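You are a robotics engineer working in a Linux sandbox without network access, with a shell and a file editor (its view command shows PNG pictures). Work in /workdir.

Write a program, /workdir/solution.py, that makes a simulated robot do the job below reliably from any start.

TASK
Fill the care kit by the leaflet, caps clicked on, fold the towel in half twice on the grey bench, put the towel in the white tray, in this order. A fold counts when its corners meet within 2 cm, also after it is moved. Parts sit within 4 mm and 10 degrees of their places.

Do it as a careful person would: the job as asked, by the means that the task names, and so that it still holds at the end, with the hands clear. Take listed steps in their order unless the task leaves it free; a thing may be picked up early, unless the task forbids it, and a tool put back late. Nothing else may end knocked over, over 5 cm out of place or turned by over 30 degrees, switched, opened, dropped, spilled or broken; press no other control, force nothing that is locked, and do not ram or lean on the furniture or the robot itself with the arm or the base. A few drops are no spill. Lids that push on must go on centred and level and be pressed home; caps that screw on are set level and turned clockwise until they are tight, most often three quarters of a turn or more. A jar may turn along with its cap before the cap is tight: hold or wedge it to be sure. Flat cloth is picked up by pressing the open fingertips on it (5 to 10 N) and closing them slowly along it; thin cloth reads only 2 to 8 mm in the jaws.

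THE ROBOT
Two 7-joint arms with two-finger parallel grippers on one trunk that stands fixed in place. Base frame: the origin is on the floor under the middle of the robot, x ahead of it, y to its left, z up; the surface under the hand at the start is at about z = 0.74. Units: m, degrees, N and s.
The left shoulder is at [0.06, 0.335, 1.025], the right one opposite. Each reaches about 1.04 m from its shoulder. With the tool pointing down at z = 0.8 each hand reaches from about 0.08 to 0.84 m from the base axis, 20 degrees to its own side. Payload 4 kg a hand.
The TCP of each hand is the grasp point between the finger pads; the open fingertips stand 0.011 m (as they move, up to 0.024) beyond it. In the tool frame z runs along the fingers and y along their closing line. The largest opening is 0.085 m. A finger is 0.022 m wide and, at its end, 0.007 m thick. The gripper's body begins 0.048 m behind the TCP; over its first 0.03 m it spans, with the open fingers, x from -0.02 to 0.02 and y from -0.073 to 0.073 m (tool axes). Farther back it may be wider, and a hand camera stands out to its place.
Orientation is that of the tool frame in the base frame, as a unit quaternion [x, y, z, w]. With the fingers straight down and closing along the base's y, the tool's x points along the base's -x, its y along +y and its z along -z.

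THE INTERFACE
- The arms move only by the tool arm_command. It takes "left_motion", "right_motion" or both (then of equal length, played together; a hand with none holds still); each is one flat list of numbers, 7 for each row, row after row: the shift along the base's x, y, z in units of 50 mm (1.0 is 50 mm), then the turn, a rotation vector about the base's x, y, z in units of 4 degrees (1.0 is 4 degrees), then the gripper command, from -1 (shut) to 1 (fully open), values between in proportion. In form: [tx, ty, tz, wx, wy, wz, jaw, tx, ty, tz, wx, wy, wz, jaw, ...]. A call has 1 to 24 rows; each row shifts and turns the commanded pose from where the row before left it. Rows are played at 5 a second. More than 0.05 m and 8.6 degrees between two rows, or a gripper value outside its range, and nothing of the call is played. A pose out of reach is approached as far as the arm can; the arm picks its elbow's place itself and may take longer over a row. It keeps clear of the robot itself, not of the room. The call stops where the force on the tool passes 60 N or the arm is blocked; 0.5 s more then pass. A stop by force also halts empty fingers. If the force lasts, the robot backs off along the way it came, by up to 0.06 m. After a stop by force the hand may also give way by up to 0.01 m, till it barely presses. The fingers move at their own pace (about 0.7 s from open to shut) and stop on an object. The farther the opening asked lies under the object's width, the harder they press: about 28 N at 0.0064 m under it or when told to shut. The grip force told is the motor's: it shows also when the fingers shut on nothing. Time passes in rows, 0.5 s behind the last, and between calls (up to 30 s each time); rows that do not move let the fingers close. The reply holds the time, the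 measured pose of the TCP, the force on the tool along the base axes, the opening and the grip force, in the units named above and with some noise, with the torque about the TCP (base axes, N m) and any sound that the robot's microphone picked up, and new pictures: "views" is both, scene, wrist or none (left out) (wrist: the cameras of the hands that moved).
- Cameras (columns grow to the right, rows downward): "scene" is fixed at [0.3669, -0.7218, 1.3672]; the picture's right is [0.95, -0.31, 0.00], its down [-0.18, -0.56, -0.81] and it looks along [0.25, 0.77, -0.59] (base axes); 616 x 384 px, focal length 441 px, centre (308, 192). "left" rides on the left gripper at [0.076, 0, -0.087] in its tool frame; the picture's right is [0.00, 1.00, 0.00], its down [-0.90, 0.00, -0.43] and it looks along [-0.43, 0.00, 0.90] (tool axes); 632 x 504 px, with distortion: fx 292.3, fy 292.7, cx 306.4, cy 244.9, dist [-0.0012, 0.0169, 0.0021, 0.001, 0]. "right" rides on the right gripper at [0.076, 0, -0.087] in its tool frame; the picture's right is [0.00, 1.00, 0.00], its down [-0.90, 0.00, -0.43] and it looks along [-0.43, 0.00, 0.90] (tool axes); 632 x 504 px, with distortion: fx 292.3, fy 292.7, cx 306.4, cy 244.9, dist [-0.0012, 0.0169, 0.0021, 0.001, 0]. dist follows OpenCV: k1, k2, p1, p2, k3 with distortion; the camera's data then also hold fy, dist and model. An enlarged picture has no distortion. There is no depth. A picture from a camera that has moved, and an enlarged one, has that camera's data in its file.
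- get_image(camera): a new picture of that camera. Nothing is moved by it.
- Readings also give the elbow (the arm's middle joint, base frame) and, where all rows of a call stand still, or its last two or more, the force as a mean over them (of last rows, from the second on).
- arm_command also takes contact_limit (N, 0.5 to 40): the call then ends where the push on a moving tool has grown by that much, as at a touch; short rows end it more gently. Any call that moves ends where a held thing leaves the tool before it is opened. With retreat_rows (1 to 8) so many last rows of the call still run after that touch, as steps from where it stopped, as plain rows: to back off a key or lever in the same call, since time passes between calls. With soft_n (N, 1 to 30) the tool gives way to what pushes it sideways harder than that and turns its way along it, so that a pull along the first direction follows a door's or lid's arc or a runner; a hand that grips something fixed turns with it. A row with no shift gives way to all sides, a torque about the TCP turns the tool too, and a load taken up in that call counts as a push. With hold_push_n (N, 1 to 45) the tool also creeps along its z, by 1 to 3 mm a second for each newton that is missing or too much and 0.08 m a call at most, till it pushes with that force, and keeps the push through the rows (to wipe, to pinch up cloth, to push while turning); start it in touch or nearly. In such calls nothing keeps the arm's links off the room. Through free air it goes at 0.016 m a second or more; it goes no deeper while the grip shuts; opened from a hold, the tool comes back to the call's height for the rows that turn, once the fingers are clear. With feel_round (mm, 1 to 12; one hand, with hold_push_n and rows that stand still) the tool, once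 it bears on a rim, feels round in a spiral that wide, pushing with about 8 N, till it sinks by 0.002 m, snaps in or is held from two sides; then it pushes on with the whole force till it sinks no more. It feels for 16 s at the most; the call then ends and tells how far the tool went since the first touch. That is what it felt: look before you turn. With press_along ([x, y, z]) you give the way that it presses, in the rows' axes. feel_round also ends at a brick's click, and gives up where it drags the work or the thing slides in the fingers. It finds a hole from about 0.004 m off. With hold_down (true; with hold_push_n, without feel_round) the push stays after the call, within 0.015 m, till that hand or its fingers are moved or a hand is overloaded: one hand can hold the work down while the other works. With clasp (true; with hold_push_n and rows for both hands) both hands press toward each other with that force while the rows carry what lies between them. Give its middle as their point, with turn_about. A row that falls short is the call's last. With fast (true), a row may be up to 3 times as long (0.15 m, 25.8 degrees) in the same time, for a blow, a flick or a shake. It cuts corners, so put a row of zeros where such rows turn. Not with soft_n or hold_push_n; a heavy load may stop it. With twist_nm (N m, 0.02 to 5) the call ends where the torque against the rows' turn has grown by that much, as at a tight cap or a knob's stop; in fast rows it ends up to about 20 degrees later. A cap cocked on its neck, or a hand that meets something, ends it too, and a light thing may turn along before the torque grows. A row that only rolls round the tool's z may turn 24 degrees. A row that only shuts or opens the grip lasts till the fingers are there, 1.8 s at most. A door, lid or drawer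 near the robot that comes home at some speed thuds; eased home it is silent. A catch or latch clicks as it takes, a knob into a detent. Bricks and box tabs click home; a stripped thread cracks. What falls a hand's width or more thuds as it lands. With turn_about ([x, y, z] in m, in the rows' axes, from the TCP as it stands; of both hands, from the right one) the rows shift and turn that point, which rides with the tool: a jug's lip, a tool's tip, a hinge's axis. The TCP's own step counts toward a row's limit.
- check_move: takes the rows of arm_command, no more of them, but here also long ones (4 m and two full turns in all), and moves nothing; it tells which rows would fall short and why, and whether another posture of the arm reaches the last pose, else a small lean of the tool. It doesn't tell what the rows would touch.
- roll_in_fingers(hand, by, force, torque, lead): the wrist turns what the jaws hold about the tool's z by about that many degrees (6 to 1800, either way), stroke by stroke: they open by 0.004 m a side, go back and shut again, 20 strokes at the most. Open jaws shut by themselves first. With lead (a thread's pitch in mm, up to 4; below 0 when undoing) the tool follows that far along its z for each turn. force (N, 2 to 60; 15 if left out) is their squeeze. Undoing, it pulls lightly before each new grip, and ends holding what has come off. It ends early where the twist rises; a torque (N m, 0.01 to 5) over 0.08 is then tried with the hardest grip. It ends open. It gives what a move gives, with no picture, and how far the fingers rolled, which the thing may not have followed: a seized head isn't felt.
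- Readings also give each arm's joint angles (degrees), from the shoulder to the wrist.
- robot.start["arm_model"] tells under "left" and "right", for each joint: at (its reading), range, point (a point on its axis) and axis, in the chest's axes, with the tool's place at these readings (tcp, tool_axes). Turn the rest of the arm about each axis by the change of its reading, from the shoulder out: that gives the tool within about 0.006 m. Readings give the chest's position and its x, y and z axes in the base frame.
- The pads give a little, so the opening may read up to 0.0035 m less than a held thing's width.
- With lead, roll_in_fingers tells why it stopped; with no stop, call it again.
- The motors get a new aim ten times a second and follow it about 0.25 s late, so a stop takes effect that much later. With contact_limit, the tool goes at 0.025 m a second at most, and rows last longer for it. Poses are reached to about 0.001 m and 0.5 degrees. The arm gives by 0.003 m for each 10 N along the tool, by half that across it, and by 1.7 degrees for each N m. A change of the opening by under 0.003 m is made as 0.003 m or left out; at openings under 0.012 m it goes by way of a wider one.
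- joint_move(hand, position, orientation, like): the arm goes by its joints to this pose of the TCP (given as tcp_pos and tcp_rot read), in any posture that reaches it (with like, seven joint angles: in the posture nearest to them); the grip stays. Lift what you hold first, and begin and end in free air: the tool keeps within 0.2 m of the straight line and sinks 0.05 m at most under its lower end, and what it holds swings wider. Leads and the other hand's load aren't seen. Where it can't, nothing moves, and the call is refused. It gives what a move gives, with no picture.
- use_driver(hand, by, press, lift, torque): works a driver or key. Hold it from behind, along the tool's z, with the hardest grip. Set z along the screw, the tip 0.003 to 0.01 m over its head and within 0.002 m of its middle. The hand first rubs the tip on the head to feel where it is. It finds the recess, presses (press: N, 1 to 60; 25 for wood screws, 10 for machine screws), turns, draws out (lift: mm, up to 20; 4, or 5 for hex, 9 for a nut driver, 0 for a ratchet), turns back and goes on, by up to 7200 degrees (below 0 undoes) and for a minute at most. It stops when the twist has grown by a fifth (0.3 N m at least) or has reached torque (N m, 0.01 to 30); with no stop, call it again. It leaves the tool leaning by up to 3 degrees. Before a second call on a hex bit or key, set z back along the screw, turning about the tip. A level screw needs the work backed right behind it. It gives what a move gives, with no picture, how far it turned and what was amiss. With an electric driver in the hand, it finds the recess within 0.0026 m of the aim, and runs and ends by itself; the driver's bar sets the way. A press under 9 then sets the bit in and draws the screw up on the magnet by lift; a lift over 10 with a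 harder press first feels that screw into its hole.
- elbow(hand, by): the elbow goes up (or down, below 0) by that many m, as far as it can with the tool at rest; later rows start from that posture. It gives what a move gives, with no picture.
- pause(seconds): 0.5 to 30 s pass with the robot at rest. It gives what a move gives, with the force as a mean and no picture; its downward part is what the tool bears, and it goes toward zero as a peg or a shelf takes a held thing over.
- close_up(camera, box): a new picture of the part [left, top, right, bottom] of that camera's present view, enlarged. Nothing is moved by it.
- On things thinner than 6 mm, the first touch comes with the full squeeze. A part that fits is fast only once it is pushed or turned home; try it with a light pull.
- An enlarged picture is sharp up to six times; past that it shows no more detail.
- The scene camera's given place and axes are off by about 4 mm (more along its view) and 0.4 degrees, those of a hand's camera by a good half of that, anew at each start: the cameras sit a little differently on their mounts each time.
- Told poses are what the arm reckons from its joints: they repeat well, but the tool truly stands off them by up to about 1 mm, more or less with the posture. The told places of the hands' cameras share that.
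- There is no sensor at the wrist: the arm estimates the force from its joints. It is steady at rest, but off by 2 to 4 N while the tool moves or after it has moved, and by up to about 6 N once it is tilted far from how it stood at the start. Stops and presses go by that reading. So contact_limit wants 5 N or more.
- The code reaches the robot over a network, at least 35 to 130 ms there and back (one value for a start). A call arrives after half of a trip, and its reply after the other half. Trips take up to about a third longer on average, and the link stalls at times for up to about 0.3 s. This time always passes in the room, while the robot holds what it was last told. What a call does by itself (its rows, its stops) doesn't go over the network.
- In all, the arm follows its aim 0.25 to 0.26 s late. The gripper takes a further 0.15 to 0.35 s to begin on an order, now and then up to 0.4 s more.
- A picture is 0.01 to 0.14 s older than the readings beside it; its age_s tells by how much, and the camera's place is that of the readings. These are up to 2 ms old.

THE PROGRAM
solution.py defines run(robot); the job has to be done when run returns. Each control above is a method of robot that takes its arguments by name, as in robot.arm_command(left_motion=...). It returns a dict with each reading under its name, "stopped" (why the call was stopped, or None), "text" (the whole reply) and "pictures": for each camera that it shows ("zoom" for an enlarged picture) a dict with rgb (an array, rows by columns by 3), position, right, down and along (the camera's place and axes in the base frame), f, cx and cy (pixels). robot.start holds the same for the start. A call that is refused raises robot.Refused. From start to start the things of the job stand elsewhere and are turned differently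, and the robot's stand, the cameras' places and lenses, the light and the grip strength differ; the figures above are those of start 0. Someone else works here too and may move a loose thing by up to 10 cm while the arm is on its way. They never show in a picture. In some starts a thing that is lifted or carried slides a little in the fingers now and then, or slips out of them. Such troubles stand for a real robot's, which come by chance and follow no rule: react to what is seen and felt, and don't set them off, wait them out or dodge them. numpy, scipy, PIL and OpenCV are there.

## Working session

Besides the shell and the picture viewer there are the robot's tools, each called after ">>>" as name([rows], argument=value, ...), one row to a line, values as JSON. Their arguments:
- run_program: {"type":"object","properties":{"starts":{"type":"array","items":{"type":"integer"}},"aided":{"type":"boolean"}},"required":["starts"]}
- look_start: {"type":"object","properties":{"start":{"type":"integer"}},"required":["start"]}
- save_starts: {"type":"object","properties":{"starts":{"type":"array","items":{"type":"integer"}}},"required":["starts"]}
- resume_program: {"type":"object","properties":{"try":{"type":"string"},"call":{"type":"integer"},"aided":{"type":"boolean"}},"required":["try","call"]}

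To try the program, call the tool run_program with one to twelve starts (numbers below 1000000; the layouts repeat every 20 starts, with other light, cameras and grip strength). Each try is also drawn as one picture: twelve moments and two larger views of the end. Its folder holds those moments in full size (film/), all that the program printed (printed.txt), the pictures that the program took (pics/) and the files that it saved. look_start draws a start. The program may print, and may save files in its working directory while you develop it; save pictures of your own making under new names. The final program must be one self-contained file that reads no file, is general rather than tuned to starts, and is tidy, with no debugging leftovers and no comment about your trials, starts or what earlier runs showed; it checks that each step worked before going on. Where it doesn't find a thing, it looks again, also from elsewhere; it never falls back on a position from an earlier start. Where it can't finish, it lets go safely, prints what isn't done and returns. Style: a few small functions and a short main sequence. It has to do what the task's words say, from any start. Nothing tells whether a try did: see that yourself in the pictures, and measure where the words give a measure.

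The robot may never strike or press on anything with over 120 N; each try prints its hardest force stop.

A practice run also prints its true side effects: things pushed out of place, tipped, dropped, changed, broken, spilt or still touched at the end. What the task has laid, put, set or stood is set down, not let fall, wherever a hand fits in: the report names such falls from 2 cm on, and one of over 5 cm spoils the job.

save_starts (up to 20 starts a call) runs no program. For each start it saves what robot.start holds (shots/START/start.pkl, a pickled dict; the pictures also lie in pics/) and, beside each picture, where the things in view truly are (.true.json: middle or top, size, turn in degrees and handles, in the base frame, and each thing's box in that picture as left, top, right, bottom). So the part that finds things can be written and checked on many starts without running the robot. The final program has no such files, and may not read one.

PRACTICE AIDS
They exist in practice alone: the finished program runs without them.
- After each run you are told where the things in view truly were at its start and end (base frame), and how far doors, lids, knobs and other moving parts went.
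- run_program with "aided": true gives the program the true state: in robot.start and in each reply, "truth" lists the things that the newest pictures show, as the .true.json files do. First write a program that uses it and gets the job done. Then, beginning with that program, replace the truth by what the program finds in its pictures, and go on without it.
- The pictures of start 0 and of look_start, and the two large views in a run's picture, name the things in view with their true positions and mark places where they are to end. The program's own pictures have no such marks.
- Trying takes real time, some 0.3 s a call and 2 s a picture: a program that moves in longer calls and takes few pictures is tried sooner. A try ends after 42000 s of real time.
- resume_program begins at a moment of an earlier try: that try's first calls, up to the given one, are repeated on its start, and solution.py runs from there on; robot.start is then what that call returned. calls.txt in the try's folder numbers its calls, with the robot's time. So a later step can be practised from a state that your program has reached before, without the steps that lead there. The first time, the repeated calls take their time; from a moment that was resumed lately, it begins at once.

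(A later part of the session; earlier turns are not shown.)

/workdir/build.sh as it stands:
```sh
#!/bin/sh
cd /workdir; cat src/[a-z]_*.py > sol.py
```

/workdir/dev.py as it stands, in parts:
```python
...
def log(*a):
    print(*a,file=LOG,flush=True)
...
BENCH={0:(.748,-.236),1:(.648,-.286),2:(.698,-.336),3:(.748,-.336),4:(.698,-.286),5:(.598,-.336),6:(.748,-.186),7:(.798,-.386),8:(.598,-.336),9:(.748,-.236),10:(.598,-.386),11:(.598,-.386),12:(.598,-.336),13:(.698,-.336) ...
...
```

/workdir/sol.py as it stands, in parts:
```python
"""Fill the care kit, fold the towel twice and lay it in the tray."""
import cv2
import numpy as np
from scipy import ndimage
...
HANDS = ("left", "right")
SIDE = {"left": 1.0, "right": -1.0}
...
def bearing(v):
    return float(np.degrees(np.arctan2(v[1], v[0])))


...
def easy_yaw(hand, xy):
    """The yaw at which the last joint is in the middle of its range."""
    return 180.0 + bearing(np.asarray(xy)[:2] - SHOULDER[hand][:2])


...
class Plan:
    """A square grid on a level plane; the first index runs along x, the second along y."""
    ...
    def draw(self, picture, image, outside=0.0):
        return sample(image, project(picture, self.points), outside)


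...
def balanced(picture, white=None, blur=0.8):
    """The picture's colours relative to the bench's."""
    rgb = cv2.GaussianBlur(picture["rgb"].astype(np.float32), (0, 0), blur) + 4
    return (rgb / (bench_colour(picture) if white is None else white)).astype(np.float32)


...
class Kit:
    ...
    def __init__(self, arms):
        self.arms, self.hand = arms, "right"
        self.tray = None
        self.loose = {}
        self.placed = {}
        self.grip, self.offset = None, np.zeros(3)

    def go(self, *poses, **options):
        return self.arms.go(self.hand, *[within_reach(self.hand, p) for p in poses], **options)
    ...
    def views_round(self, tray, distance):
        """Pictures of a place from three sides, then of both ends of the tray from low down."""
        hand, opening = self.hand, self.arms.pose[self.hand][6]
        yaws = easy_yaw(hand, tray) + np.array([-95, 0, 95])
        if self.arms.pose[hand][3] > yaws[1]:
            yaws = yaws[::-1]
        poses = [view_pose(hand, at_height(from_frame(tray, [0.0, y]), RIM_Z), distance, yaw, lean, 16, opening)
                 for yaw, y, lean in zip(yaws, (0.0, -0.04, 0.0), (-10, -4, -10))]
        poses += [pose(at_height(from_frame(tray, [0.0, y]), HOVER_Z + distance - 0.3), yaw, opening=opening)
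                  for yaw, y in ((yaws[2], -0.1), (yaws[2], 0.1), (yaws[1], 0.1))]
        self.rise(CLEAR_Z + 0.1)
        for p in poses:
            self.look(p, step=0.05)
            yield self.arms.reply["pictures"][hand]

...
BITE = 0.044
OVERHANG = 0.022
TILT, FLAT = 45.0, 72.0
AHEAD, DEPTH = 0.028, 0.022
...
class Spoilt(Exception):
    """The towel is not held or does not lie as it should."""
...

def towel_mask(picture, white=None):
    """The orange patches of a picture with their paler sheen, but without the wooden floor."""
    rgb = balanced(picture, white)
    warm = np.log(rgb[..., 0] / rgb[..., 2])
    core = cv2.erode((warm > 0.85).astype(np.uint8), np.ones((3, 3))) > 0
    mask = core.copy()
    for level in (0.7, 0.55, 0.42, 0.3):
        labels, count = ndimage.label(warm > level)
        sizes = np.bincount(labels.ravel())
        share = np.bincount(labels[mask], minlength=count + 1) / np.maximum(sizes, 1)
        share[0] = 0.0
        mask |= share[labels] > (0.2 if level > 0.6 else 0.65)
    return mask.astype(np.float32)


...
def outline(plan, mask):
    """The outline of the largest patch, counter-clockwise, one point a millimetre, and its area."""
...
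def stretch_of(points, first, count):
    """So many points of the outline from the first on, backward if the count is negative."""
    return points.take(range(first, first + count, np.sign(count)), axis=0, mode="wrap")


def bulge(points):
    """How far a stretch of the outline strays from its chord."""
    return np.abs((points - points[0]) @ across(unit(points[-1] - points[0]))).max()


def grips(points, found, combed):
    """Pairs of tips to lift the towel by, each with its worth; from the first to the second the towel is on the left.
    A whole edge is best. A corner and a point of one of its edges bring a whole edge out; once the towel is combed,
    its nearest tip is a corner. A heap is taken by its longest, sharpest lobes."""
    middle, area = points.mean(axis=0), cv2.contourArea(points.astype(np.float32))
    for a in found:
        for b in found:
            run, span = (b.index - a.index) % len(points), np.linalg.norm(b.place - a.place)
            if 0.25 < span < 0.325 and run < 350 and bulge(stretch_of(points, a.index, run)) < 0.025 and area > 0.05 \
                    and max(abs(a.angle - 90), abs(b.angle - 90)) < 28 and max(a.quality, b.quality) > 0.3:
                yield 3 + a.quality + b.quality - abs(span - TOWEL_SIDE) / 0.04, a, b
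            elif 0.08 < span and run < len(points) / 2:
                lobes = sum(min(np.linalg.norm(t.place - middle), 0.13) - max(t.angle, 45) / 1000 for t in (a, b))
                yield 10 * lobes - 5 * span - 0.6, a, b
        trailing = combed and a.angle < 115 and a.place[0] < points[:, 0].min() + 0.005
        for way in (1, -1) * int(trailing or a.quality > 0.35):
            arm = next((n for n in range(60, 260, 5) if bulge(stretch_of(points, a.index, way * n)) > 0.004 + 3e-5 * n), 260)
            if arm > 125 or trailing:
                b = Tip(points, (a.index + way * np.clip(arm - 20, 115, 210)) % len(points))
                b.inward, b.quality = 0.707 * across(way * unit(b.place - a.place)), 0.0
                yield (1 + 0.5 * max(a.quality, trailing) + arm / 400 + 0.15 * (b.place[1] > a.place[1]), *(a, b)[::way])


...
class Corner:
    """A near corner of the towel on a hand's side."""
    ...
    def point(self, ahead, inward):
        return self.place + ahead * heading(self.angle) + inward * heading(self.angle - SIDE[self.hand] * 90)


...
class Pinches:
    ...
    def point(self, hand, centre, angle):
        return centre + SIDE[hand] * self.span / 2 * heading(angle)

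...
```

```bash
cd /workdir && python3 - <<'E'
s=open('src/b_kit.py').read()
s=s.replace("""        yaws = easy_yaw(hand, tray) + np.array([-95, 0, 95])
""","""        yaws = easy_yaw(hand, tray) + np.array([-95, 0, 95]) + next(self.skews)
""")
s=s.replace("""        self.grip, self.offset = None, np.zeros(3)
""","""        self.grip, self.offset = None, np.zeros(3)
        self.skews = itertools.cycle([0, 20, -20])
""")
open('src/b_kit.py','w').write(s)
s=open('src/a_base.py').read()
s=s.replace('import cv2\n','import itertools\n\nimport cv2\n',1)
open('src/a_base.py','w').write(s)

s=open('src/c_towel.py').read()
s=s.replace("OVERHANG = 0.022\n","OVERHANG = 0.027\n")
s=s.replace('''def towel_mask(picture, white=None):
    """The orange patches of a picture with their paler sheen, but without the wooden floor."""
    rgb = balanced(picture, white)
    warm = np.log(rgb[..., 0] / rgb[..., 2])
''','''def warmth(picture, white=None):
    rgb = balanced(picture, white)
    return np.log(rgb[..., 0] / rgb[..., 2])


def towel_mask(picture, white=None):
    """The orange patches of a picture with their paler sheen, but without the wooden floor."""
    warm = warmth(picture, white)
''')
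s=s.replace('''def grips(points, found, combed):''','''def clean_corner(points, found):
    """The near right corner, if two straight edges lead from it."""
    for t in found:
        if 68 < t.angle < 95 and t.quality > 0.3 and abs(bearing(t.inward) - 45) < 30 \\
                and bulge(stretch_of(points, t.index, -180)) < 0.013 and bulge(stretch_of(points, t.index, 110)) < 0.008:
            return Corner("right", t.place, bearing(t.inward) - 45)
    return None


def outermost(points, corner, reach):
    """The point of the outline that lies farthest out at a corner, within reach of it, and how much of the corner is missing there."""
    axes = np.array([corner.point(1, 0), corner.point(0, 1)]) - corner.place
    near = [] if points is None else points[np.linalg.norm(points - corner.place, axis=1) < reach]
    if not len(near):
        raise Spoilt("a corner is not where it should be")
    place = near[(near @ axes.sum(axis=0)).argmin()]
    local = (points - place) @ axes.T
    edges = [local[(np.abs(local[:, k] - 0.055) < 0.025) & (local[:, 1 - k] < 0.02), 1 - k] for k in (0, 1)]
    return place, -0.707 * sum(np.median(edge) for edge in edges if len(edge))


def grips(points, found, combed):''')
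open('src/c_towel.py','w').write(s)
E
./build.sh; cat > t20.py <<'E'
"""outermost() on arc views"""
import sys,glob,pickle
from sol import *
import dev
for k in (0,1):
  for a in sys.argv[1:]:
    r,ss=a.split('_')
    for s in ss.split(','):
        fs=sorted(glob.glob(f'runs/{r}_start{s}/snap_*_arc.pkl'))
        d=pickle.load(open(fs[k],'rb')); c=d['corners']; low=c[np.argsort(c[:,2])[:2]]; out=[]; P=[]
        bx,by=dev.BENCH[int(s)%20]; front,left=bx-0.396,by+0.6425
        for h in HANDS:
            p=d['wide'][h]; t=low[(low[:,1]*SIDE[h]).argmax()]
            plan=Plan(t[:2],0.16,0.001,0.743); on=(plan.points[...,0]>front+0.003)&(plan.points[...,1]<left-0.003)
            pts=outline(plan,plan.draw(p,warmth(p))>np.where(on,0.45,0.85))[0]
            try: q,gap=outermost(pts,Corner(h,t[:2]+[0.02,0],0.),0.09 if k==0 else 0.045)
            except Spoilt: out.append('none'); continue
            out.append(f'{h[0]} {((q-t[:2])*1000).round().astype(int).tolist()} z{t[2]*1000-740:.0f} gap{gap*1000:.0f}'); P.append(q)
        print(k,s,*out,f'dist {np.linalg.norm(P[0]-P[-1]):.3f} true {np.linalg.norm(low[0]-low[1]):.3f}')
E
python3 t20.py 045_67,43,40,41,42,57,53 047_60,68,63
```

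```text
0 67 l [4, -3] z1 gap6 r [4, -2] z1 gap-0 dist 0.294 true 0.295
0 43 l [-6, -5] z1 gap10 r [2, 6] z8 gap-2 dist 0.270 true 0.280
0 40 l [0, 0] z1 gap1 r [-9, 8] z11 gap-9 dist 0.278 true 0.285
0 41 l [-1, -1] z1 gap1 r [-5, 8] z9 gap-3 dist 0.276 true 0.286
0 42 l [0, 1] z1 gap4 r [-2, 3] z6 gap-6 dist 0.279 true 0.281
0 57 l [2, -1] z1 gap-1 r [1, 3] z5 gap-7 dist 0.288 true 0.291
0 53 l [0, 0] z1 gap5 r [-25, 18] z18 gap14 dist 0.268 true 0.286
0 60 l [5, 0] z1 gap1 r [8, -3] z1 gap-5 dist 0.291 true 0.288
0 68 l [-2, -2] z4 gap-3 r [-20, 11] z15 gap-5 dist 0.276 true 0.289
0 63 l [-20, -16] z5 gap10 r [-6, 7] z8 gap-8 dist 0.260 true 0.284
1 67 l [4, -1] z1 gap7 r [3, -1] z1 gap-0 dist 0.295 true 0.295
1 43 l [-1, -2] z1 gap11 r [1, 5] z7 gap-2 dist 0.274 true 0.281
1 40 l [0, 1] z1 gap0 r [-6, 7] z11 gap-9 dist 0.279 true 0.285
1 41 l [0, 0] z1 gap1 r [-7, 2] z9 gap-8 dist 0.284 true 0.287
1 42 l [1, 2] z1 gap4 r [-2, 2] z6 gap-7 dist 0.281 true 0.281
1 57 l [1, -1] z1 gap-2 r [0, 3] z5 gap-7 dist 0.287 true 0.292
1 53 l [0, 0] z1 gap4 r [-21, 15] z18 gap14 dist 0.274 true 0.286
1 60 l [4, -1] z1 gap3 r [5, 0] z1 gap-5 dist 0.288 true 0.289
1 68 l [-2, -2] z4 gap-1 r [-12, 7] z13 gap-5 dist 0.282 true 0.291
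1 63 l [-12, -13] z5 gap16 r [-5, 3] z8 gap-8 dist 0.268 true 0.284
```

```bash
cd /workdir; ls; wc -l src/*.py exp_towel9.py; cat src/a_base.py
```

```text
__pycache__
build.sh
cal011.pkl
dev.py
exp_face.py
exp_flap.py
exp_fold.py
exp_fold2.py
exp_grip.py
exp_kit1.py
exp_kit2.py
exp_lay.py
exp_pat.py
exp_reach.py
exp_reach2.py
exp_reach3.py
exp_reach4.py
exp_rel.py
exp_rel2.py
exp_towel1.py
exp_towel2.py
exp_towel3.py
exp_towel4.py
exp_towel5.py
exp_towel6.py
exp_towel7.py
exp_towel8.py
exp_towel9.py
fake.py
j2.py
j3.py
jl.py
js.py
k10.py
k9.py
kd.py
kin.py
lib0.py
m1.py
m2.py
m3.py
m4.py
mont.py
old_a_base1.py
old_b_kit1.py
old_c_towel1.py
old_c_towel2.py
old_c_towel3.py
old_c_towel4.py
old_c_towel5.py
old_c_towel6.py
old_c_towel7.py
old_src8
old_src9
pe.py
pics
queue.txt
runs
shots
smoke_towel.py
sol.py
solution.py
src
start0
t1.py
t10.py
t11.py
t11b.py
t12.py
t13.py
t14.py
t15.py
t16.py
t17.py
t18.py
t19.py
t2.py
t20.py
t3.py
t4.py
t5.py
t6.py
t7.py
t8.py
t9.py
tl.py
tl2.py
trays.json
truth.py
v1.py
v2.py
v3.py
viz
vz.py
z1.py
z2.py
  382 src/a_base.py
  483 src/b_kit.py
  246 src/c_towel.py
  494 src/d_fold.py
   98 exp_towel9.py
 1703 total
"""Fill the care kit, fold the towel twice and lay it in the tray."""
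import itertools

import cv2
import numpy as np
from scipy import ndimage
from scipy.optimize import least_squares
from scipy.spatial.transform import Rotation

HANDS = ("left", "right")
SIDE = {"left": 1.0, "right": -1.0}
SHOULDER = {"left": np.array([0.06, 0.335, 1.025]), "right": np.array([0.06, -0.335, 1.025])}
WRIST_TO_TCP = 0.31
ARM_FOLDED, ARM_REACH = 0.262, 0.715
UPPER_ARM, FOREARM = 0.42, 0.315
OPEN = 0.085
BENCH_Z = 0.74
CAMERA_IN_TOOL = np.array([0.076, 0.0, -0.087])
CAMERA_PITCH = 25.5
UP = np.array([0.0, 0.0, 1.0])
FINGERS_DOWN = Rotation.from_quat([0.0, 1.0, 0.0, 0.0])
FELL_SHORT = "the arm fell short"


class Failed(Exception):
    """A step of the job cannot be finished."""


# ---------------------------------------------------------------- geometry

def unit(v):
    return np.asarray(v, float) / max(np.linalg.norm(v), 1e-9)


def heading(degrees):
    return np.array([np.cos(np.radians(degrees)), np.sin(np.radians(degrees))])


def bearing(v):
    return float(np.degrees(np.arctan2(v[1], v[0])))


def wrap(degrees):
    return (degrees + 180.0) % 360.0 - 180.0


def across(v):
    return np.array([-v[1], v[0]])


def from_frame(frame, xy):
    """Base-frame places of points that are given in a frame (x, y, yaw)."""
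    xy = np.asarray(xy, float)
    return frame[:2] + xy[..., :1] * heading(frame[2]) + xy[..., 1:2] * heading(frame[2] + 90)


def to_frame(frame, xy):
    return (np.asarray(xy)[..., :2] - frame[:2]) @ np.array([heading(frame[2]), heading(frame[2] + 90)]).T


def at_height(xy, z):
    xy = np.asarray(xy, float)[..., :2]
    return np.concatenate([xy, np.broadcast_to(z, xy.shape[:-1])[..., None]], axis=-1)


# ---------------------------------------------------------------- motion
# A pose is [x, y, z, yaw, lean x, lean y, opening]. The yaw is not wrapped, so that it also
# says which way round the wrist turns; at 180 the camera is on the far side of the hand.
# The lean is the horizontal direction, in degrees, that the fingers point to.

def pose(position, yaw, lean=(0.0, 0.0), opening=OPEN):
    return np.array([*position, yaw, *lean, opening], float)


def changed(p, shift=(0.0, 0.0, 0.0), z=None, opening=None):
    p = p.copy()
    p[:3] += shift
    p[2] = p[2] if z is None else z
    p[6] = p[6] if opening is None else opening
    return p


def rotation(p):
    lean = Rotation.from_rotvec([p[5], -p[4], 0.0], degrees=True)
    return lean * Rotation.from_euler("z", p[3], degrees=True) * FINGERS_DOWN


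def finger_length(opening):
    """How far the fingertips stand beyond the TCP; the linkage pushes them out as it shuts."""
    return np.sqrt(0.0575 ** 2 - (opening / 2 - 0.0055) ** 2) - 0.033


def easy_yaw(hand, xy):
    """The yaw at which the last joint is in the middle of its range."""
    return 180.0 + bearing(np.asarray(xy)[:2] - SHOULDER[hand][:2])


def stretch(hand, p, shifts=0.0):
    """Distance from the shoulder to the wrist, also with the pose shifted."""
    return np.linalg.norm(p[:3] + shifts - WRIST_TO_TCP * rotation(p).apply(UP) - SHOULDER[hand], axis=-1)


def at_ease(hand, p):
    """Whether the arm reaches a pose without standing its upper arm on end."""
    return ARM_FOLDED + 0.01 < stretch(hand, p) < ARM_REACH and stretch(hand, p, -UPPER_ARM * UP) > FOREARM + 0.03


def within_reach(hand, p, outward=None):
    """The pose, with the fingers leant away from the shoulder or toward it as far as the arm needs."""
    p = p.copy()
    outward = unit(p[:2] - SHOULDER[hand][:2]) if outward is None else outward
    for _ in range(45):
        p[4:6] += outward * (int(stretch(hand, p) > ARM_REACH) - int(stretch(hand, p) < ARM_FOLDED))
    return p


def rows(start, path):
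    """The rows of arm_command that lead from a pose through the poses of a path."""
    numbers = []
    for last, p in zip([start, *path], path):
        turn = (rotation(p) * rotation(last).inv()).as_rotvec(degrees=True)
        numbers += [*(p[:3] - last[:3]) / 0.05, *turn / 4, np.clip(2 * p[6] / OPEN - 1, -1, 1)]
    return [float(v) for v in numbers]


class Arms:
    """Keeps the commanded pose of both hands and turns poses into rows."""

    def __init__(self, robot):
        self.robot = robot
        self.reply = robot.start
        self.pose = {}
        self.mount = {hand: np.zeros(6) for hand in HANDS}
        for hand in HANDS:
            yaw = easy_yaw(hand, self.position(hand)) - SIDE[hand] * self.reply[hand + "_joint angles"][6]
            self.pose[hand] = pose(self.position(hand), yaw, opening=min(self.width(hand), OPEN))
            self.sync(hand)

    def position(self, hand):
        return np.array(self.reply[hand + "_tcp_pos"])

    def force(self, hand):
        return np.array(self.reply[hand + "_force"])

    def width(self, hand):
        return self.reply[hand + "_gripper_width"]

    def sync(self, hand):
        """Take the measured pose as the commanded one."""
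        old = self.pose[hand]
        turn = Rotation.from_quat(self.reply[hand + "_tcp_rot"])
        along = turn.apply(UP)
        lean = unit(along[:2]) * np.degrees(np.arccos(min(-along[2], 1.0)))
        rest = rotation(pose(UP, 0.0, lean)).inv() * turn
        yaw = -bearing(rest.apply([1.0, 0.0, 0.0]))
        self.pose[hand] = pose(self.position(hand), old[3] + wrap(yaw - old[3]), lean, old[6])

    def send(self, paths, options):
        """One call with a pose a row for each hand in paths. Returns why it did not get to their end, if so."""
        self.reply = self.robot.arm_command(**{h + "_motion": rows(self.pose[h], path) for h, path in paths.items()}, **options)
        self.pose.update({h: path[-1].copy() for h, path in paths.items()})
        why = self.reply["stopped"] or (FELL_SHORT if any(map(self.astray, paths)) else None)
        for hand in paths if why else ():
            self.sync(hand)
        return why

    def play(self, paths, **options):
        """Play paths of any length; an arm that falls short gets a second try."""
        for first in range(0, len(next(iter(paths.values()))), 24):
            part = {h: path[first:first + 24] for h, path in paths.items()}
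            why = self.send(part, options)
            if why == FELL_SHORT:
                print("   short", {h: ((self.pose[h] - path[-1])[:6] * [1000, 1000, 1000, 1, 1, 1]).round().tolist() for h, path in part.items()})
                again = self.lines([{h: path[-1] for h, path in part.items()}], 0.03, 2)
                why = self.send({h: path[:24] for h, path in again.items()}, options)
            if why:
                return why
        return None

    def astray(self, hand):
        """Whether the hand is off its commanded pose without pressing on something."""
        turn = Rotation.from_quat(self.reply[hand + "_tcp_rot"]) * rotation(self.pose[hand]).inv()
        off = np.linalg.norm(self.position(hand) - self.pose[hand][:3]) > 0.008 or turn.magnitude() > np.radians(6)
        return off and np.linalg.norm(self.force(hand)) < 9

    def lines(self, goals, step, rest):
        """Paths that go straight through the goals, each a dict of poses by hand, then stand for rest rows."""
        paths = {hand: [self.pose[hand]] for hand in goals[0]}
        for goal in goals:
            spans = [np.abs(goal[hand] - path[-1]) for hand, path in paths.items()]
            count = max(max(np.linalg.norm(s[:3]) / step, (s[3] + np.linalg.norm(s[4:6])) / 8.4) for s in spans)
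            for hand, path in paths.items():
                path += list(np.linspace(path[-1], goal[hand], max(int(np.ceil(count - 1e-6)), 1) + 1)[1:])
        return {hand: path[1:] + path[-1:] * rest for hand, path in paths.items()}

    def move(self, *goals, step=0.04, rest=0, **options):
        return self.play(self.lines(goals, step, rest), **options)

    def go(self, hand, *poses, **options):
        return self.move(*[{hand: p} for p in poses], **options)

    def reaches(self, *goals):
        """Whether the hands could go straight through the goals, eight at the most."""
        motions = {}
        for hand in goals[0]:
            nodes = [self.pose[hand]] + [goal[hand] for goal in goals]
            motions[hand + "_motion"] = rows(nodes[0], [p for a, b in zip(nodes, nodes[1:]) for p in np.linspace(a, b, 4)[1:]])
        try:
            self.checked = self.robot.check_move(**motions)["text"]
            return "short" not in self.checked
        except self.robot.Refused:
            return False

    def twisted(self, hand):
        """Whether the arm has wound itself round its shoulder or has turned its wrist over."""
        joints, p = self.reply[hand + "_joint angles"], self.pose[hand]
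        toward = -SIDE[hand] * bearing(p[:3] - WRIST_TO_TCP * rotation(p).apply(UP) - SHOULDER[hand])
        return joints[1] < 0 or abs(joints[0] - toward) > 75 or joints[5] < 0

    def untwist(self, hand, p=None):
        """If the arm is twisted, go by its joints to a pose, or to the present one, in the usual posture."""
        if not self.twisted(hand):
            return
        p = self.pose[hand] if p is None else p
        wrist = p[:3] - WRIST_TO_TCP * rotation(p).apply(UP)
        like = [-SIDE[hand] * bearing(wrist - SHOULDER[hand]) - 15, 25, -25, 100, 10, 60, SIDE[hand] * (easy_yaw(hand, wrist) - p[3])]
        print("untwist", hand, self.reply[hand + "_joint angles"])
        try:
            self.reply = self.robot.joint_move(hand=hand, position=p[:3].tolist(), orientation=rotation(p).as_quat().tolist(),
                                               like=[float(np.clip(j, -170, 170)) for j in like])
        except self.robot.Refused as why:
            print("   now refused", why)
            return
        print("   now", self.reply[hand + "_joint angles"], self.reply["t"])
        self.pose[hand] = changed(p, opening=self.pose[hand][6])
        self.sync(hand)

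    def seen(self, hand):
        """The hand's picture from the end of the last move."""
        picture = self.reply.get("pictures", {}).get(hand) or self.robot.get_image(camera=hand)["pictures"][hand]
        return remounted(picture, self.mount[hand])

    def close_up(self, hand, picture, point, half):
        """An enlarged picture of what lies within half of a point in the hand's present picture."""
        size = np.clip(half * picture["f"] / np.linalg.norm(point - picture["position"]), 40, 200) * np.array([1.25, 1.0])
        middle = np.clip(project(picture, point), size, picture["rgb"].shape[1::-1] - size)
        reply = self.robot.close_up(camera=hand, box=[int(v) for v in (*middle - size, *middle + size)])
        return remounted(reply["pictures"]["zoom"], self.mount[hand])


# ---------------------------------------------------------------- pictures

def project(picture, points):
    """Pixels of points in the base frame."""
    d = np.asarray(points, float) - picture["position"]
    depth = np.maximum(d @ picture["along"], 1e-3)
    x, y = d @ picture["right"] / depth, d @ picture["down"] / depth
    if "dist" in picture:
        k1, k2, p1, p2, k3 = picture["dist"]
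        r2 = np.minimum(x * x + y * y, 4.0)
        gain = 1 + r2 * (k1 + r2 * (k2 + r2 * k3))
        x, y = (x * gain + 2 * p1 * x * y + p2 * (r2 + 2 * x * x),
                y * gain + p1 * (r2 + 2 * y * y) + 2 * p2 * x * y)
    return np.stack([picture["cx"] + picture["f"] * x, picture["cy"] + picture.get("fy", picture["f"]) * y], axis=-1)


def triangulate(pictures, pixels, guess):
    """The point that is seen at a pixel of each picture, and by how much the lines of sight miss it."""
    def misses(point):
        return np.concatenate([(project(p, point) - pixel) / p["f"] * np.linalg.norm(guess - p["position"]) for p, pixel in zip(pictures, pixels)])

    fit = least_squares(misses, guess, method="lm")
    return fit.x, np.abs(fit.fun).max()


def sample(image, pixels, outside=0.0):
    """Values of an image at pixels (rows by columns by 2) that count from the picture's corner."""
    pixels = (pixels - 0.5).astype(np.float32)
    return cv2.remap(image, pixels[..., 0], pixels[..., 1], cv2.INTER_LINEAR,
                     borderMode=cv2.BORDER_CONSTANT, borderValue=[outside] * 4)


class Plan:
    """A square grid on a level plane; the first index runs along x, the second along y."""

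    def __init__(self, centre, half, cell, z):
        self.cell, self.z = cell, z
        self.size = 2 * int(round(half / cell)) + 1
        self.origin = np.asarray(centre, float)[:2] - cell * (self.size // 2)
        self.points = at_height(self.place(np.moveaxis(np.indices((self.size, self.size)), 0, -1)), z)

    def place(self, index):
        return self.origin + self.cell * np.asarray(index)

    def index(self, xy):
        return (np.asarray(xy)[..., :2] - self.origin) / self.cell

    def draw(self, picture, image, outside=0.0):
        return sample(image, project(picture, self.points), outside)


def remounted(picture, mount):
    """The picture with its camera shifted and turned in its own axes."""
    axes = np.array([picture["right"], picture["down"], picture["along"]])
    right, down, along = Rotation.from_rotvec(mount[3:]).as_matrix().T @ axes
    return dict(picture, position=picture["position"] + mount[:3] @ axes, right=right, down=down, along=along)


def in_view(picture, pixels):
    """Which pixels lie in the picture and clear of the fingers."""
    rows, columns = picture["rgb"].shape[:2]
    fingers = (pixels[..., 1] > picture["cy"] + 25) & ("dist" in picture)
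    return (pixels > 2).all(axis=-1) & (pixels < [columns - 2, rows - 2]).all(axis=-1) & ~fingers


def steps_seen(picture, frame, model, reach):
    """Where the steps from dark to light of a model (rows of x, y, z and the way to the light side) are seen:
    model points, pixels and normals in m a pixel. Also how many of the model's points were in view."""
    model = np.array(model)
    points = at_height(from_frame(frame, model), model[:, 2])
    outward = at_height(from_frame(frame * [0, 0, 1], model[:, 3:]), 0.0)
    offsets = np.linspace(-reach, reach, 41)
    lines = project(picture, points[:, None] + offsets[:, None] * outward[:, None])
    rise = np.gradient(sample(cv2.GaussianBlur(picture["rgb"].mean(axis=2), (0, 0), 0.7), lines), offsets, axis=1)
    peak = rise.argmax(axis=1)
    weight = np.maximum(rise - 0.5 * rise.max(axis=1, keepdims=True), 0) * (np.abs(offsets - offsets[peak, None]) < 0.0015)
    found = points + outward * (weight @ offsets / (weight.sum(axis=1) + 1e-9))[:, None]
    pixels = project(picture, found)
    tangent = project(picture, found + 0.001 * np.cross(outward, UP)) - pixels
    scale = np.linalg.norm(found - picture["position"], axis=1) / picture["f"] / (np.linalg.norm(tangent, axis=1) + 1e-9)
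    visible = in_view(picture, lines).all(axis=1)
    seen = visible & (peak > 1) & (peak < 39) & (rise.max(axis=1) > 12 * np.percentile(picture["rgb"][::8, ::8], 80))
    return model[seen, :3], pixels[seen], (tangent[:, ::-1] * [-1, 1] * scale[:, None])[seen], visible.sum()


def fit_edges(model_of, pictures, frame, mount, reach):
    """The frame of a thing with straight edges, the camera's mounting error (refined only from
    several pictures), and the share of the edges in view that agree with them."""
    steps = np.diag([0.001, 0.001, 0.4, 0.001, 0.001, 0.001, 0.003, 0.003, 0.003])[:9 if len(pictures) > 1 else 3]
    state = np.r_[frame, mount]
    for width in (reach, max(reach / 2, 0.003), 0.003, 0.002):
        edges = [steps_seen(remounted(p, state[3:]), state[:3], model_of(state[:3], p["position"]), width) for p in pictures]

        def gaps(trial):
            return 1000 * np.concatenate([
                ((project(remounted(picture, trial[3:]), at_height(from_frame(trial, model), model[:, 2])) - pixels) * normals).sum(axis=1)
                for picture, (model, pixels, normals, _) in zip(pictures, edges)])

        def misfit(change):
            trial, soft = state + change @ steps, 200 * width
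            return np.r_[soft * np.arctan(gaps(trial) / soft), 0.2 * change[:3], 500 * trial[3:6], 400 * trial[6:]]

        state = state + least_squares(misfit, np.zeros(len(steps)), max_nfev=15).x @ steps
    return state[:3], state[3:], np.sum(np.abs(gaps(state)) < 1.5) / (sum(edge[3] for edge in edges) + 15)


def bench_colour(picture):
    """The colour of the commonest plain, nearly grey surface in a picture."""
    rgb = cv2.GaussianBlur(picture["rgb"].astype(np.float32), (0, 0), 2)[::4, ::4].reshape(-1, 3) + 4
    tint = np.log(rgb[:, [0, 2]] / rgb[:, [1]])
    grey = (np.abs(tint).max(axis=1) < 0.28) & (rgb[:, 1] > 0.5 * np.percentile(rgb[:, 1], 90))
    if grey.sum() < 50:
        return np.full(3, 160.0)
    votes, *edges = np.histogram2d(*tint[grey].T, bins=56, range=[[-0.28, 0.28]] * 2)
    peak = np.unravel_index(ndimage.gaussian_filter(votes, 1.0).argmax(), votes.shape)
    mode = np.array([edge[k] + 0.005 for edge, k in zip(edges, peak)])
    return np.median(rgb[grey & (np.abs(tint - mode).max(axis=1) < 0.04)], axis=0)


def balanced(picture, white=None, blur=0.8):
    """The picture's colours relative to the bench's."""
    rgb = cv2.GaussianBlur(picture["rgb"].astype(np.float32), (0, 0), blur) + 4
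    return (rgb / (bench_colour(picture) if white is None else white)).astype(np.float32)


def view_pose(hand, target, distance, yaw, lean=0.0, off_axis=0.0, opening=OPEN):
    """A pose whose camera has the target off_axis degrees above the middle of its picture.
    The fingers lean toward the camera's side by lean degrees."""
    p = pose(UP, yaw, -lean * heading(yaw), opening)
    angle = np.radians(CAMERA_PITCH - off_axis)
    p[:3] = target - rotation(p).apply(CAMERA_IN_TOOL + distance * np.array([-np.sin(angle), 0.0, np.cos(angle)]))
    return p
```

```bash
cd /workdir; cat src/c_towel.py
```

```text
# ---------------------------------------------------------------- the towel

TOWEL_SIDE = 0.297
PLY = 0.0012
PRESS = 9.0
BITE = 0.044
OVERHANG = 0.027
TILT, FLAT = 45.0, 72.0
AHEAD, DEPTH = 0.028, 0.022
X, Y = np.eye(2)


class Spoilt(Exception):
    """The towel is not held or does not lie as it should."""


def bench_edges(corner, camera):
    """The bench's front and left edges, from the corner where they meet; from outside, its side would confuse."""
    x, y = to_frame(corner, camera)
    run = np.linspace(0.01, 0.4, 60)
    return [(0, -s, BENCH_Z, 1, 0) for s in run[:60 if x > 0 else 1]] + [(s, 0, BENCH_Z, 0, -1) for s in run[:60 if y < 0 else 1]]


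def find_bench(picture):
    """The bench's front left corner as a frame, or None."""
    plan = Plan((0.4, 0.3), 0.45, 0.004, BENCH_Z)
    pale = np.clip((plan.draw(picture, balanced(picture)[..., 2].copy()) - 0.55) / 0.25, 0, 1)
    clear = ndimage.minimum_filter(in_view(picture, project(picture, plan.points)), 7)
    front, left = [clear * sign * ndimage.gaussian_filter(pale, 1.0, order=order) for sign, order in ((1, (1, 0)), (-1, (0, 1)))]
    strength = np.minimum(ndimage.uniform_filter1d(front, 31, axis=1, origin=15), ndimage.uniform_filter1d(left, 31, axis=0, origin=-15))
    return np.r_[plan.place(np.unravel_index(strength.argmax(), strength.shape)), 0.0] if strength.max() > 0.1 else None


def warmth(picture, white=None):
    rgb = balanced(picture, white)
    return np.log(rgb[..., 0] / rgb[..., 2])


def towel_mask(picture, white=None):
    """The orange patches of a picture with their paler sheen, but without the wooden floor."""
    warm = warmth(picture, white)
    core = cv2.erode((warm > 0.85).astype(np.uint8), np.ones((3, 3))) > 0
    mask = core.copy()
    for level in (0.7, 0.55, 0.42, 0.3):
        labels, count = ndimage.label(warm > level)
        sizes = np.bincount(labels.ravel())
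        share = np.bincount(labels[mask], minlength=count + 1) / np.maximum(sizes, 1)
        share[0] = 0.0
        mask |= share[labels] > (0.2 if level > 0.6 else 0.65)
    return mask.astype(np.float32)


def lowest_point(picture, white, place, reach):
    """The pixel of the towel's lowest point in a picture, within reach of a place."""
    scale = picture["f"] / np.linalg.norm(place - picture["position"])
    labels = ndimage.label(towel_mask(picture, white), np.ones((3, 3)))[0]
    pixels = np.argwhere((labels > 0) & (np.bincount(labels.ravel())[labels] > 300))[:, ::-1] + 0.5
    pixels = pixels[np.linalg.norm(pixels - project(picture, place), axis=1) < reach * scale]
    if not len(pixels):
        raise Spoilt("no corner hangs from the left hand")
    return pixels[pixels[:, 1] > pixels[:, 1].max() - 0.001 * scale].mean(axis=0) + [0.0, 0.001 * scale]


def outline(plan, mask):
    """The outline of the largest patch, counter-clockwise, one point a millimetre, and its area."""
    contours, _ = cv2.findContours((mask > 0.5).astype(np.uint8), cv2.RETR_EXTERNAL, cv2.CHAIN_APPROX_NONE)
    if not contours:
        return None, 0.0
    points = plan.place(max(contours, key=cv2.contourArea)[:, 0, ::-1])
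    area = 0.5 * np.sum(points[:, 0] * np.roll(points[:, 1], -1) - points[:, 1] * np.roll(points[:, 0], -1))
    points = ndimage.gaussian_filter1d(points[::1 if area > 0 else -1], 1.5, axis=0, mode="wrap")
    points = np.vstack([points, points[:1]])
    run = np.r_[0, np.cumsum(np.linalg.norm(np.diff(points, axis=0), axis=1))]
    even = np.arange(0, max(run[-1], 0.002), 0.001)
    return np.stack([np.interp(even, run, points[:, k]) for k in (0, 1)], axis=1), abs(area)


def line_through(points):
    """A point and the direction of the best line, and the points' scatter about it."""
    middle = points.mean(axis=0)
    direction = np.linalg.svd(points - middle, full_matrices=False)[2][0]
    direction *= np.sign(direction @ (points[-1] - points[0])) or 1.0
    return middle, direction, np.std((points - middle) @ across(direction))


def crossing(p, u, q, v):
    return p + u * ((q - p) @ across(v)) / (u @ across(v))


class Tip:
    """A convex bend of the outline, with how much it looks like a corner of the towel."""

    def __init__(self, points, index):
        self.index = index
        before = line_through(stretch_of(points, index - 45, 40))
        after = line_through(stretch_of(points, index + 6, 40))
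        self.angle = 180.0 - wrap(bearing(after[1]) - bearing(before[1]))
        self.inward = unit(across(before[1]) + across(after[1]))
        self.place = points[index]
        self.quality = 0.0
        if 50 < self.angle < 135:
            apex = crossing(*before[:2], *after[:2])
            gap = np.linalg.norm(apex - points[index])
            self.quality = np.exp(-0.5 * (((self.angle - 90) / 14) ** 2 + (max(gap - 0.003, 0) / 0.004) ** 2
                                          + (max(before[2], after[2]) / 0.0015) ** 2))
            if gap < 0.006:
                self.place = apex


def tips(points):
    if points is None or len(points) < 100:
        return []
    ahead, behind = np.roll(points, -16, axis=0) - points, points - np.roll(points, 16, axis=0)
    turn = np.degrees(np.arctan2(behind[:, 0] * ahead[:, 1] - behind[:, 1] * ahead[:, 0], (ahead * behind).sum(axis=1)))
    peaks = (turn == ndimage.maximum_filter1d(turn, 31, mode="wrap")) & (turn > 28)
    return [Tip(points, int(i)) for i in np.flatnonzero(peaks)]


def stretch_of(points, first, count):
    """So many points of the outline from the first on, backward if the count is negative."""
    return points.take(range(first, first + count, np.sign(count)), axis=0, mode="wrap")


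def bulge(points):
    """How far a stretch of the outline strays from its chord."""
    return np.abs((points - points[0]) @ across(unit(points[-1] - points[0]))).max()


def clean_corner(points, found):
    """The near right corner, if two straight edges lead from it."""
    for t in found:
        if 68 < t.angle < 95 and t.quality > 0.3 and abs(bearing(t.inward) - 45) < 30 \
                and bulge(stretch_of(points, t.index, -180)) < 0.013 and bulge(stretch_of(points, t.index, 110)) < 0.008:
            return Corner("right", t.place, bearing(t.inward) - 45)
    return None


def outermost(points, corner, reach):
    """The point of the outline that lies farthest out at a corner, within reach of it, and how much of the corner is missing there."""
    axes = np.array([corner.point(1, 0), corner.point(0, 1)]) - corner.place
    near = [] if points is None else points[np.linalg.norm(points - corner.place, axis=1) < reach]
    if not len(near):
        raise Spoilt("a corner is not where it should be")
    place = near[(near @ axes.sum(axis=0)).argmin()]
    local = (points - place) @ axes.T
    edges = [local[(np.abs(local[:, k] - 0.055) < 0.025) & (local[:, 1 - k] < 0.02), 1 - k] for k in (0, 1)]
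    return place, -0.707 * sum(np.median(edge) for edge in edges if len(edge))


def grips(points, found, combed):
    """Pairs of tips to lift the towel by, each with its worth; from the first to the second the towel is on the left.
    A whole edge is best. A corner and a point of one of its edges bring a whole edge out; once the towel is combed,
    its nearest tip is a corner. A heap is taken by its longest, sharpest lobes."""
    middle, area = points.mean(axis=0), cv2.contourArea(points.astype(np.float32))
    for a in found:
        for b in found:
            run, span = (b.index - a.index) % len(points), np.linalg.norm(b.place - a.place)
            if 0.25 < span < 0.325 and run < 350 and bulge(stretch_of(points, a.index, run)) < 0.025 and area > 0.05 \
                    and max(abs(a.angle - 90), abs(b.angle - 90)) < 28 and max(a.quality, b.quality) > 0.3:
                yield 3 + a.quality + b.quality - abs(span - TOWEL_SIDE) / 0.04, a, b
            elif 0.08 < span and run < len(points) / 2:
                lobes = sum(min(np.linalg.norm(t.place - middle), 0.13) - max(t.angle, 45) / 1000 for t in (a, b))
                yield 10 * lobes - 5 * span - 0.6, a, b
        trailing = combed and a.angle < 115 and a.place[0] < points[:, 0].min() + 0.005
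        for way in (1, -1) * int(trailing or a.quality > 0.35):
            arm = next((n for n in range(60, 260, 5) if bulge(stretch_of(points, a.index, way * n)) > 0.004 + 3e-5 * n), 260)
            if arm > 125 or trailing:
                b = Tip(points, (a.index + way * np.clip(arm - 20, 115, 210)) % len(points))
                b.inward, b.quality = 0.707 * across(way * unit(b.place - a.place)), 0.0
                yield (1 + 0.5 * max(a.quality, trailing) + arm / 400 + 0.15 * (b.place[1] > a.place[1]), *(a, b)[::way])


def ranked(points, found, combed):
    """The grips with their worth, the best first. The near edge, which was combed last, is the likeliest to be clean."""
    options = []
    for worth, a, b in grips(points, found, combed):
        for grip in (Grip(a, b, 1.0), Grip(b, a, -1.0)):
            _, angle, _, inward = grip.line()
            options += [(worth + 0.3 * inward[0] * (worth > 1) - 0.02 * abs(angle - 90) / 90, grip)] * int(abs(angle - 90) < 115)
    return sorted(options, key=lambda option: -option[0])


def quad(points):
    """The outline's outermost points toward its four corners: near left, near right, far left, far right."""
    turn = cv2.minAreaRect((points * 1000).astype(np.float32))[2]
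    ahead = heading((turn + 45) % 90 - 45)
    return np.array([points[np.argmax(points @ (x * ahead + y * across(ahead)))] for x in (-1, 1) for y in (1, -1)])


def touch_pose(xy, up, yaw, lean, opening):
    """The pose with the lowest edge of the fingertips up above the bench at xy."""
    p = pose(at_height(xy, BENCH_Z + up), yaw, lean, opening)
    return changed(p, 0.009 * np.sin(np.radians(np.linalg.norm(lean))) * UP - finger_length(opening) * rotation(p).apply(UP))


def fingertip(p, side=0.0):
    """The point between the fingertips or, with a side, the end of that pad."""
    return p[:3] + rotation(p).apply([0.0, side * p[6] / 2, finger_length(p[6])])


def opened(p, opening, side=0.0):
    """The pose with another opening in which that fingertip keeps its place."""
    new = changed(p, opening=opening)
    return changed(new, fingertip(p, side) - fingertip(new, side))


def face_pose(hand, xy, up, angle, opening=0.0, tilt=TILT, roll=0.0, back=0.0):
    """The hand at its own side of the towel, whose side edges run at angle, with the fingers leant inward
    by tilt and backward by back. The end of the lower pad is up above the bench at xy."""
    p = pose(UP, 180 + angle + SIDE[hand] * roll, tilt * heading(angle - SIDE[hand] * 90) - back * heading(angle), opening)
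    return changed(p, at_height(xy, BENCH_Z + up) - fingertip(p, -SIDE[hand]))


def eased(hand, poses_of):
    """The poses that poses_of gives for the least backward lean at which the arm is at ease in them all."""
    options = map(poses_of, sorted(range(-20, 40), key=abs))
    return next((poses for poses in options if all(at_ease(hand, p) for p in poses)), poses_of(0))


def easy_face_pose(hand, xy, up, angle, tilt=TILT, roll=0.0, back=0.0):
    return eased(hand, lambda more: [face_pose(hand, xy, up, angle, 0.0, tilt, roll, back + more)])[0]


class Corner:
    """A near corner of the towel on a hand's side."""

    def __init__(self, hand, place, angle):
        self.hand, self.place, self.angle = hand, place, angle

    def point(self, ahead, inward):
        return self.place + ahead * heading(self.angle) + inward * heading(self.angle - SIDE[self.hand] * 90)


class Grip:
    """A tip for each hand. The towel lies to the right of the line from the right hand to the left one, if the way is 1."""
    inset = {"left": 0.026, "right": 0.026}

    def __init__(self, left, right, way):
        self.ends, self.way = {"left": left, "right": right}, way

    def line(self):
        """Centre, angle and span of two pinches just inside the tips, and the direction into the towel."""
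        left, right = [t.place + self.inset[h] * t.inward for h, t in self.ends.items()]
        return (left + right) / 2, 90 + wrap(bearing(left - right) - 90), np.linalg.norm(left - right), -self.way * across(unit(left - right))
```

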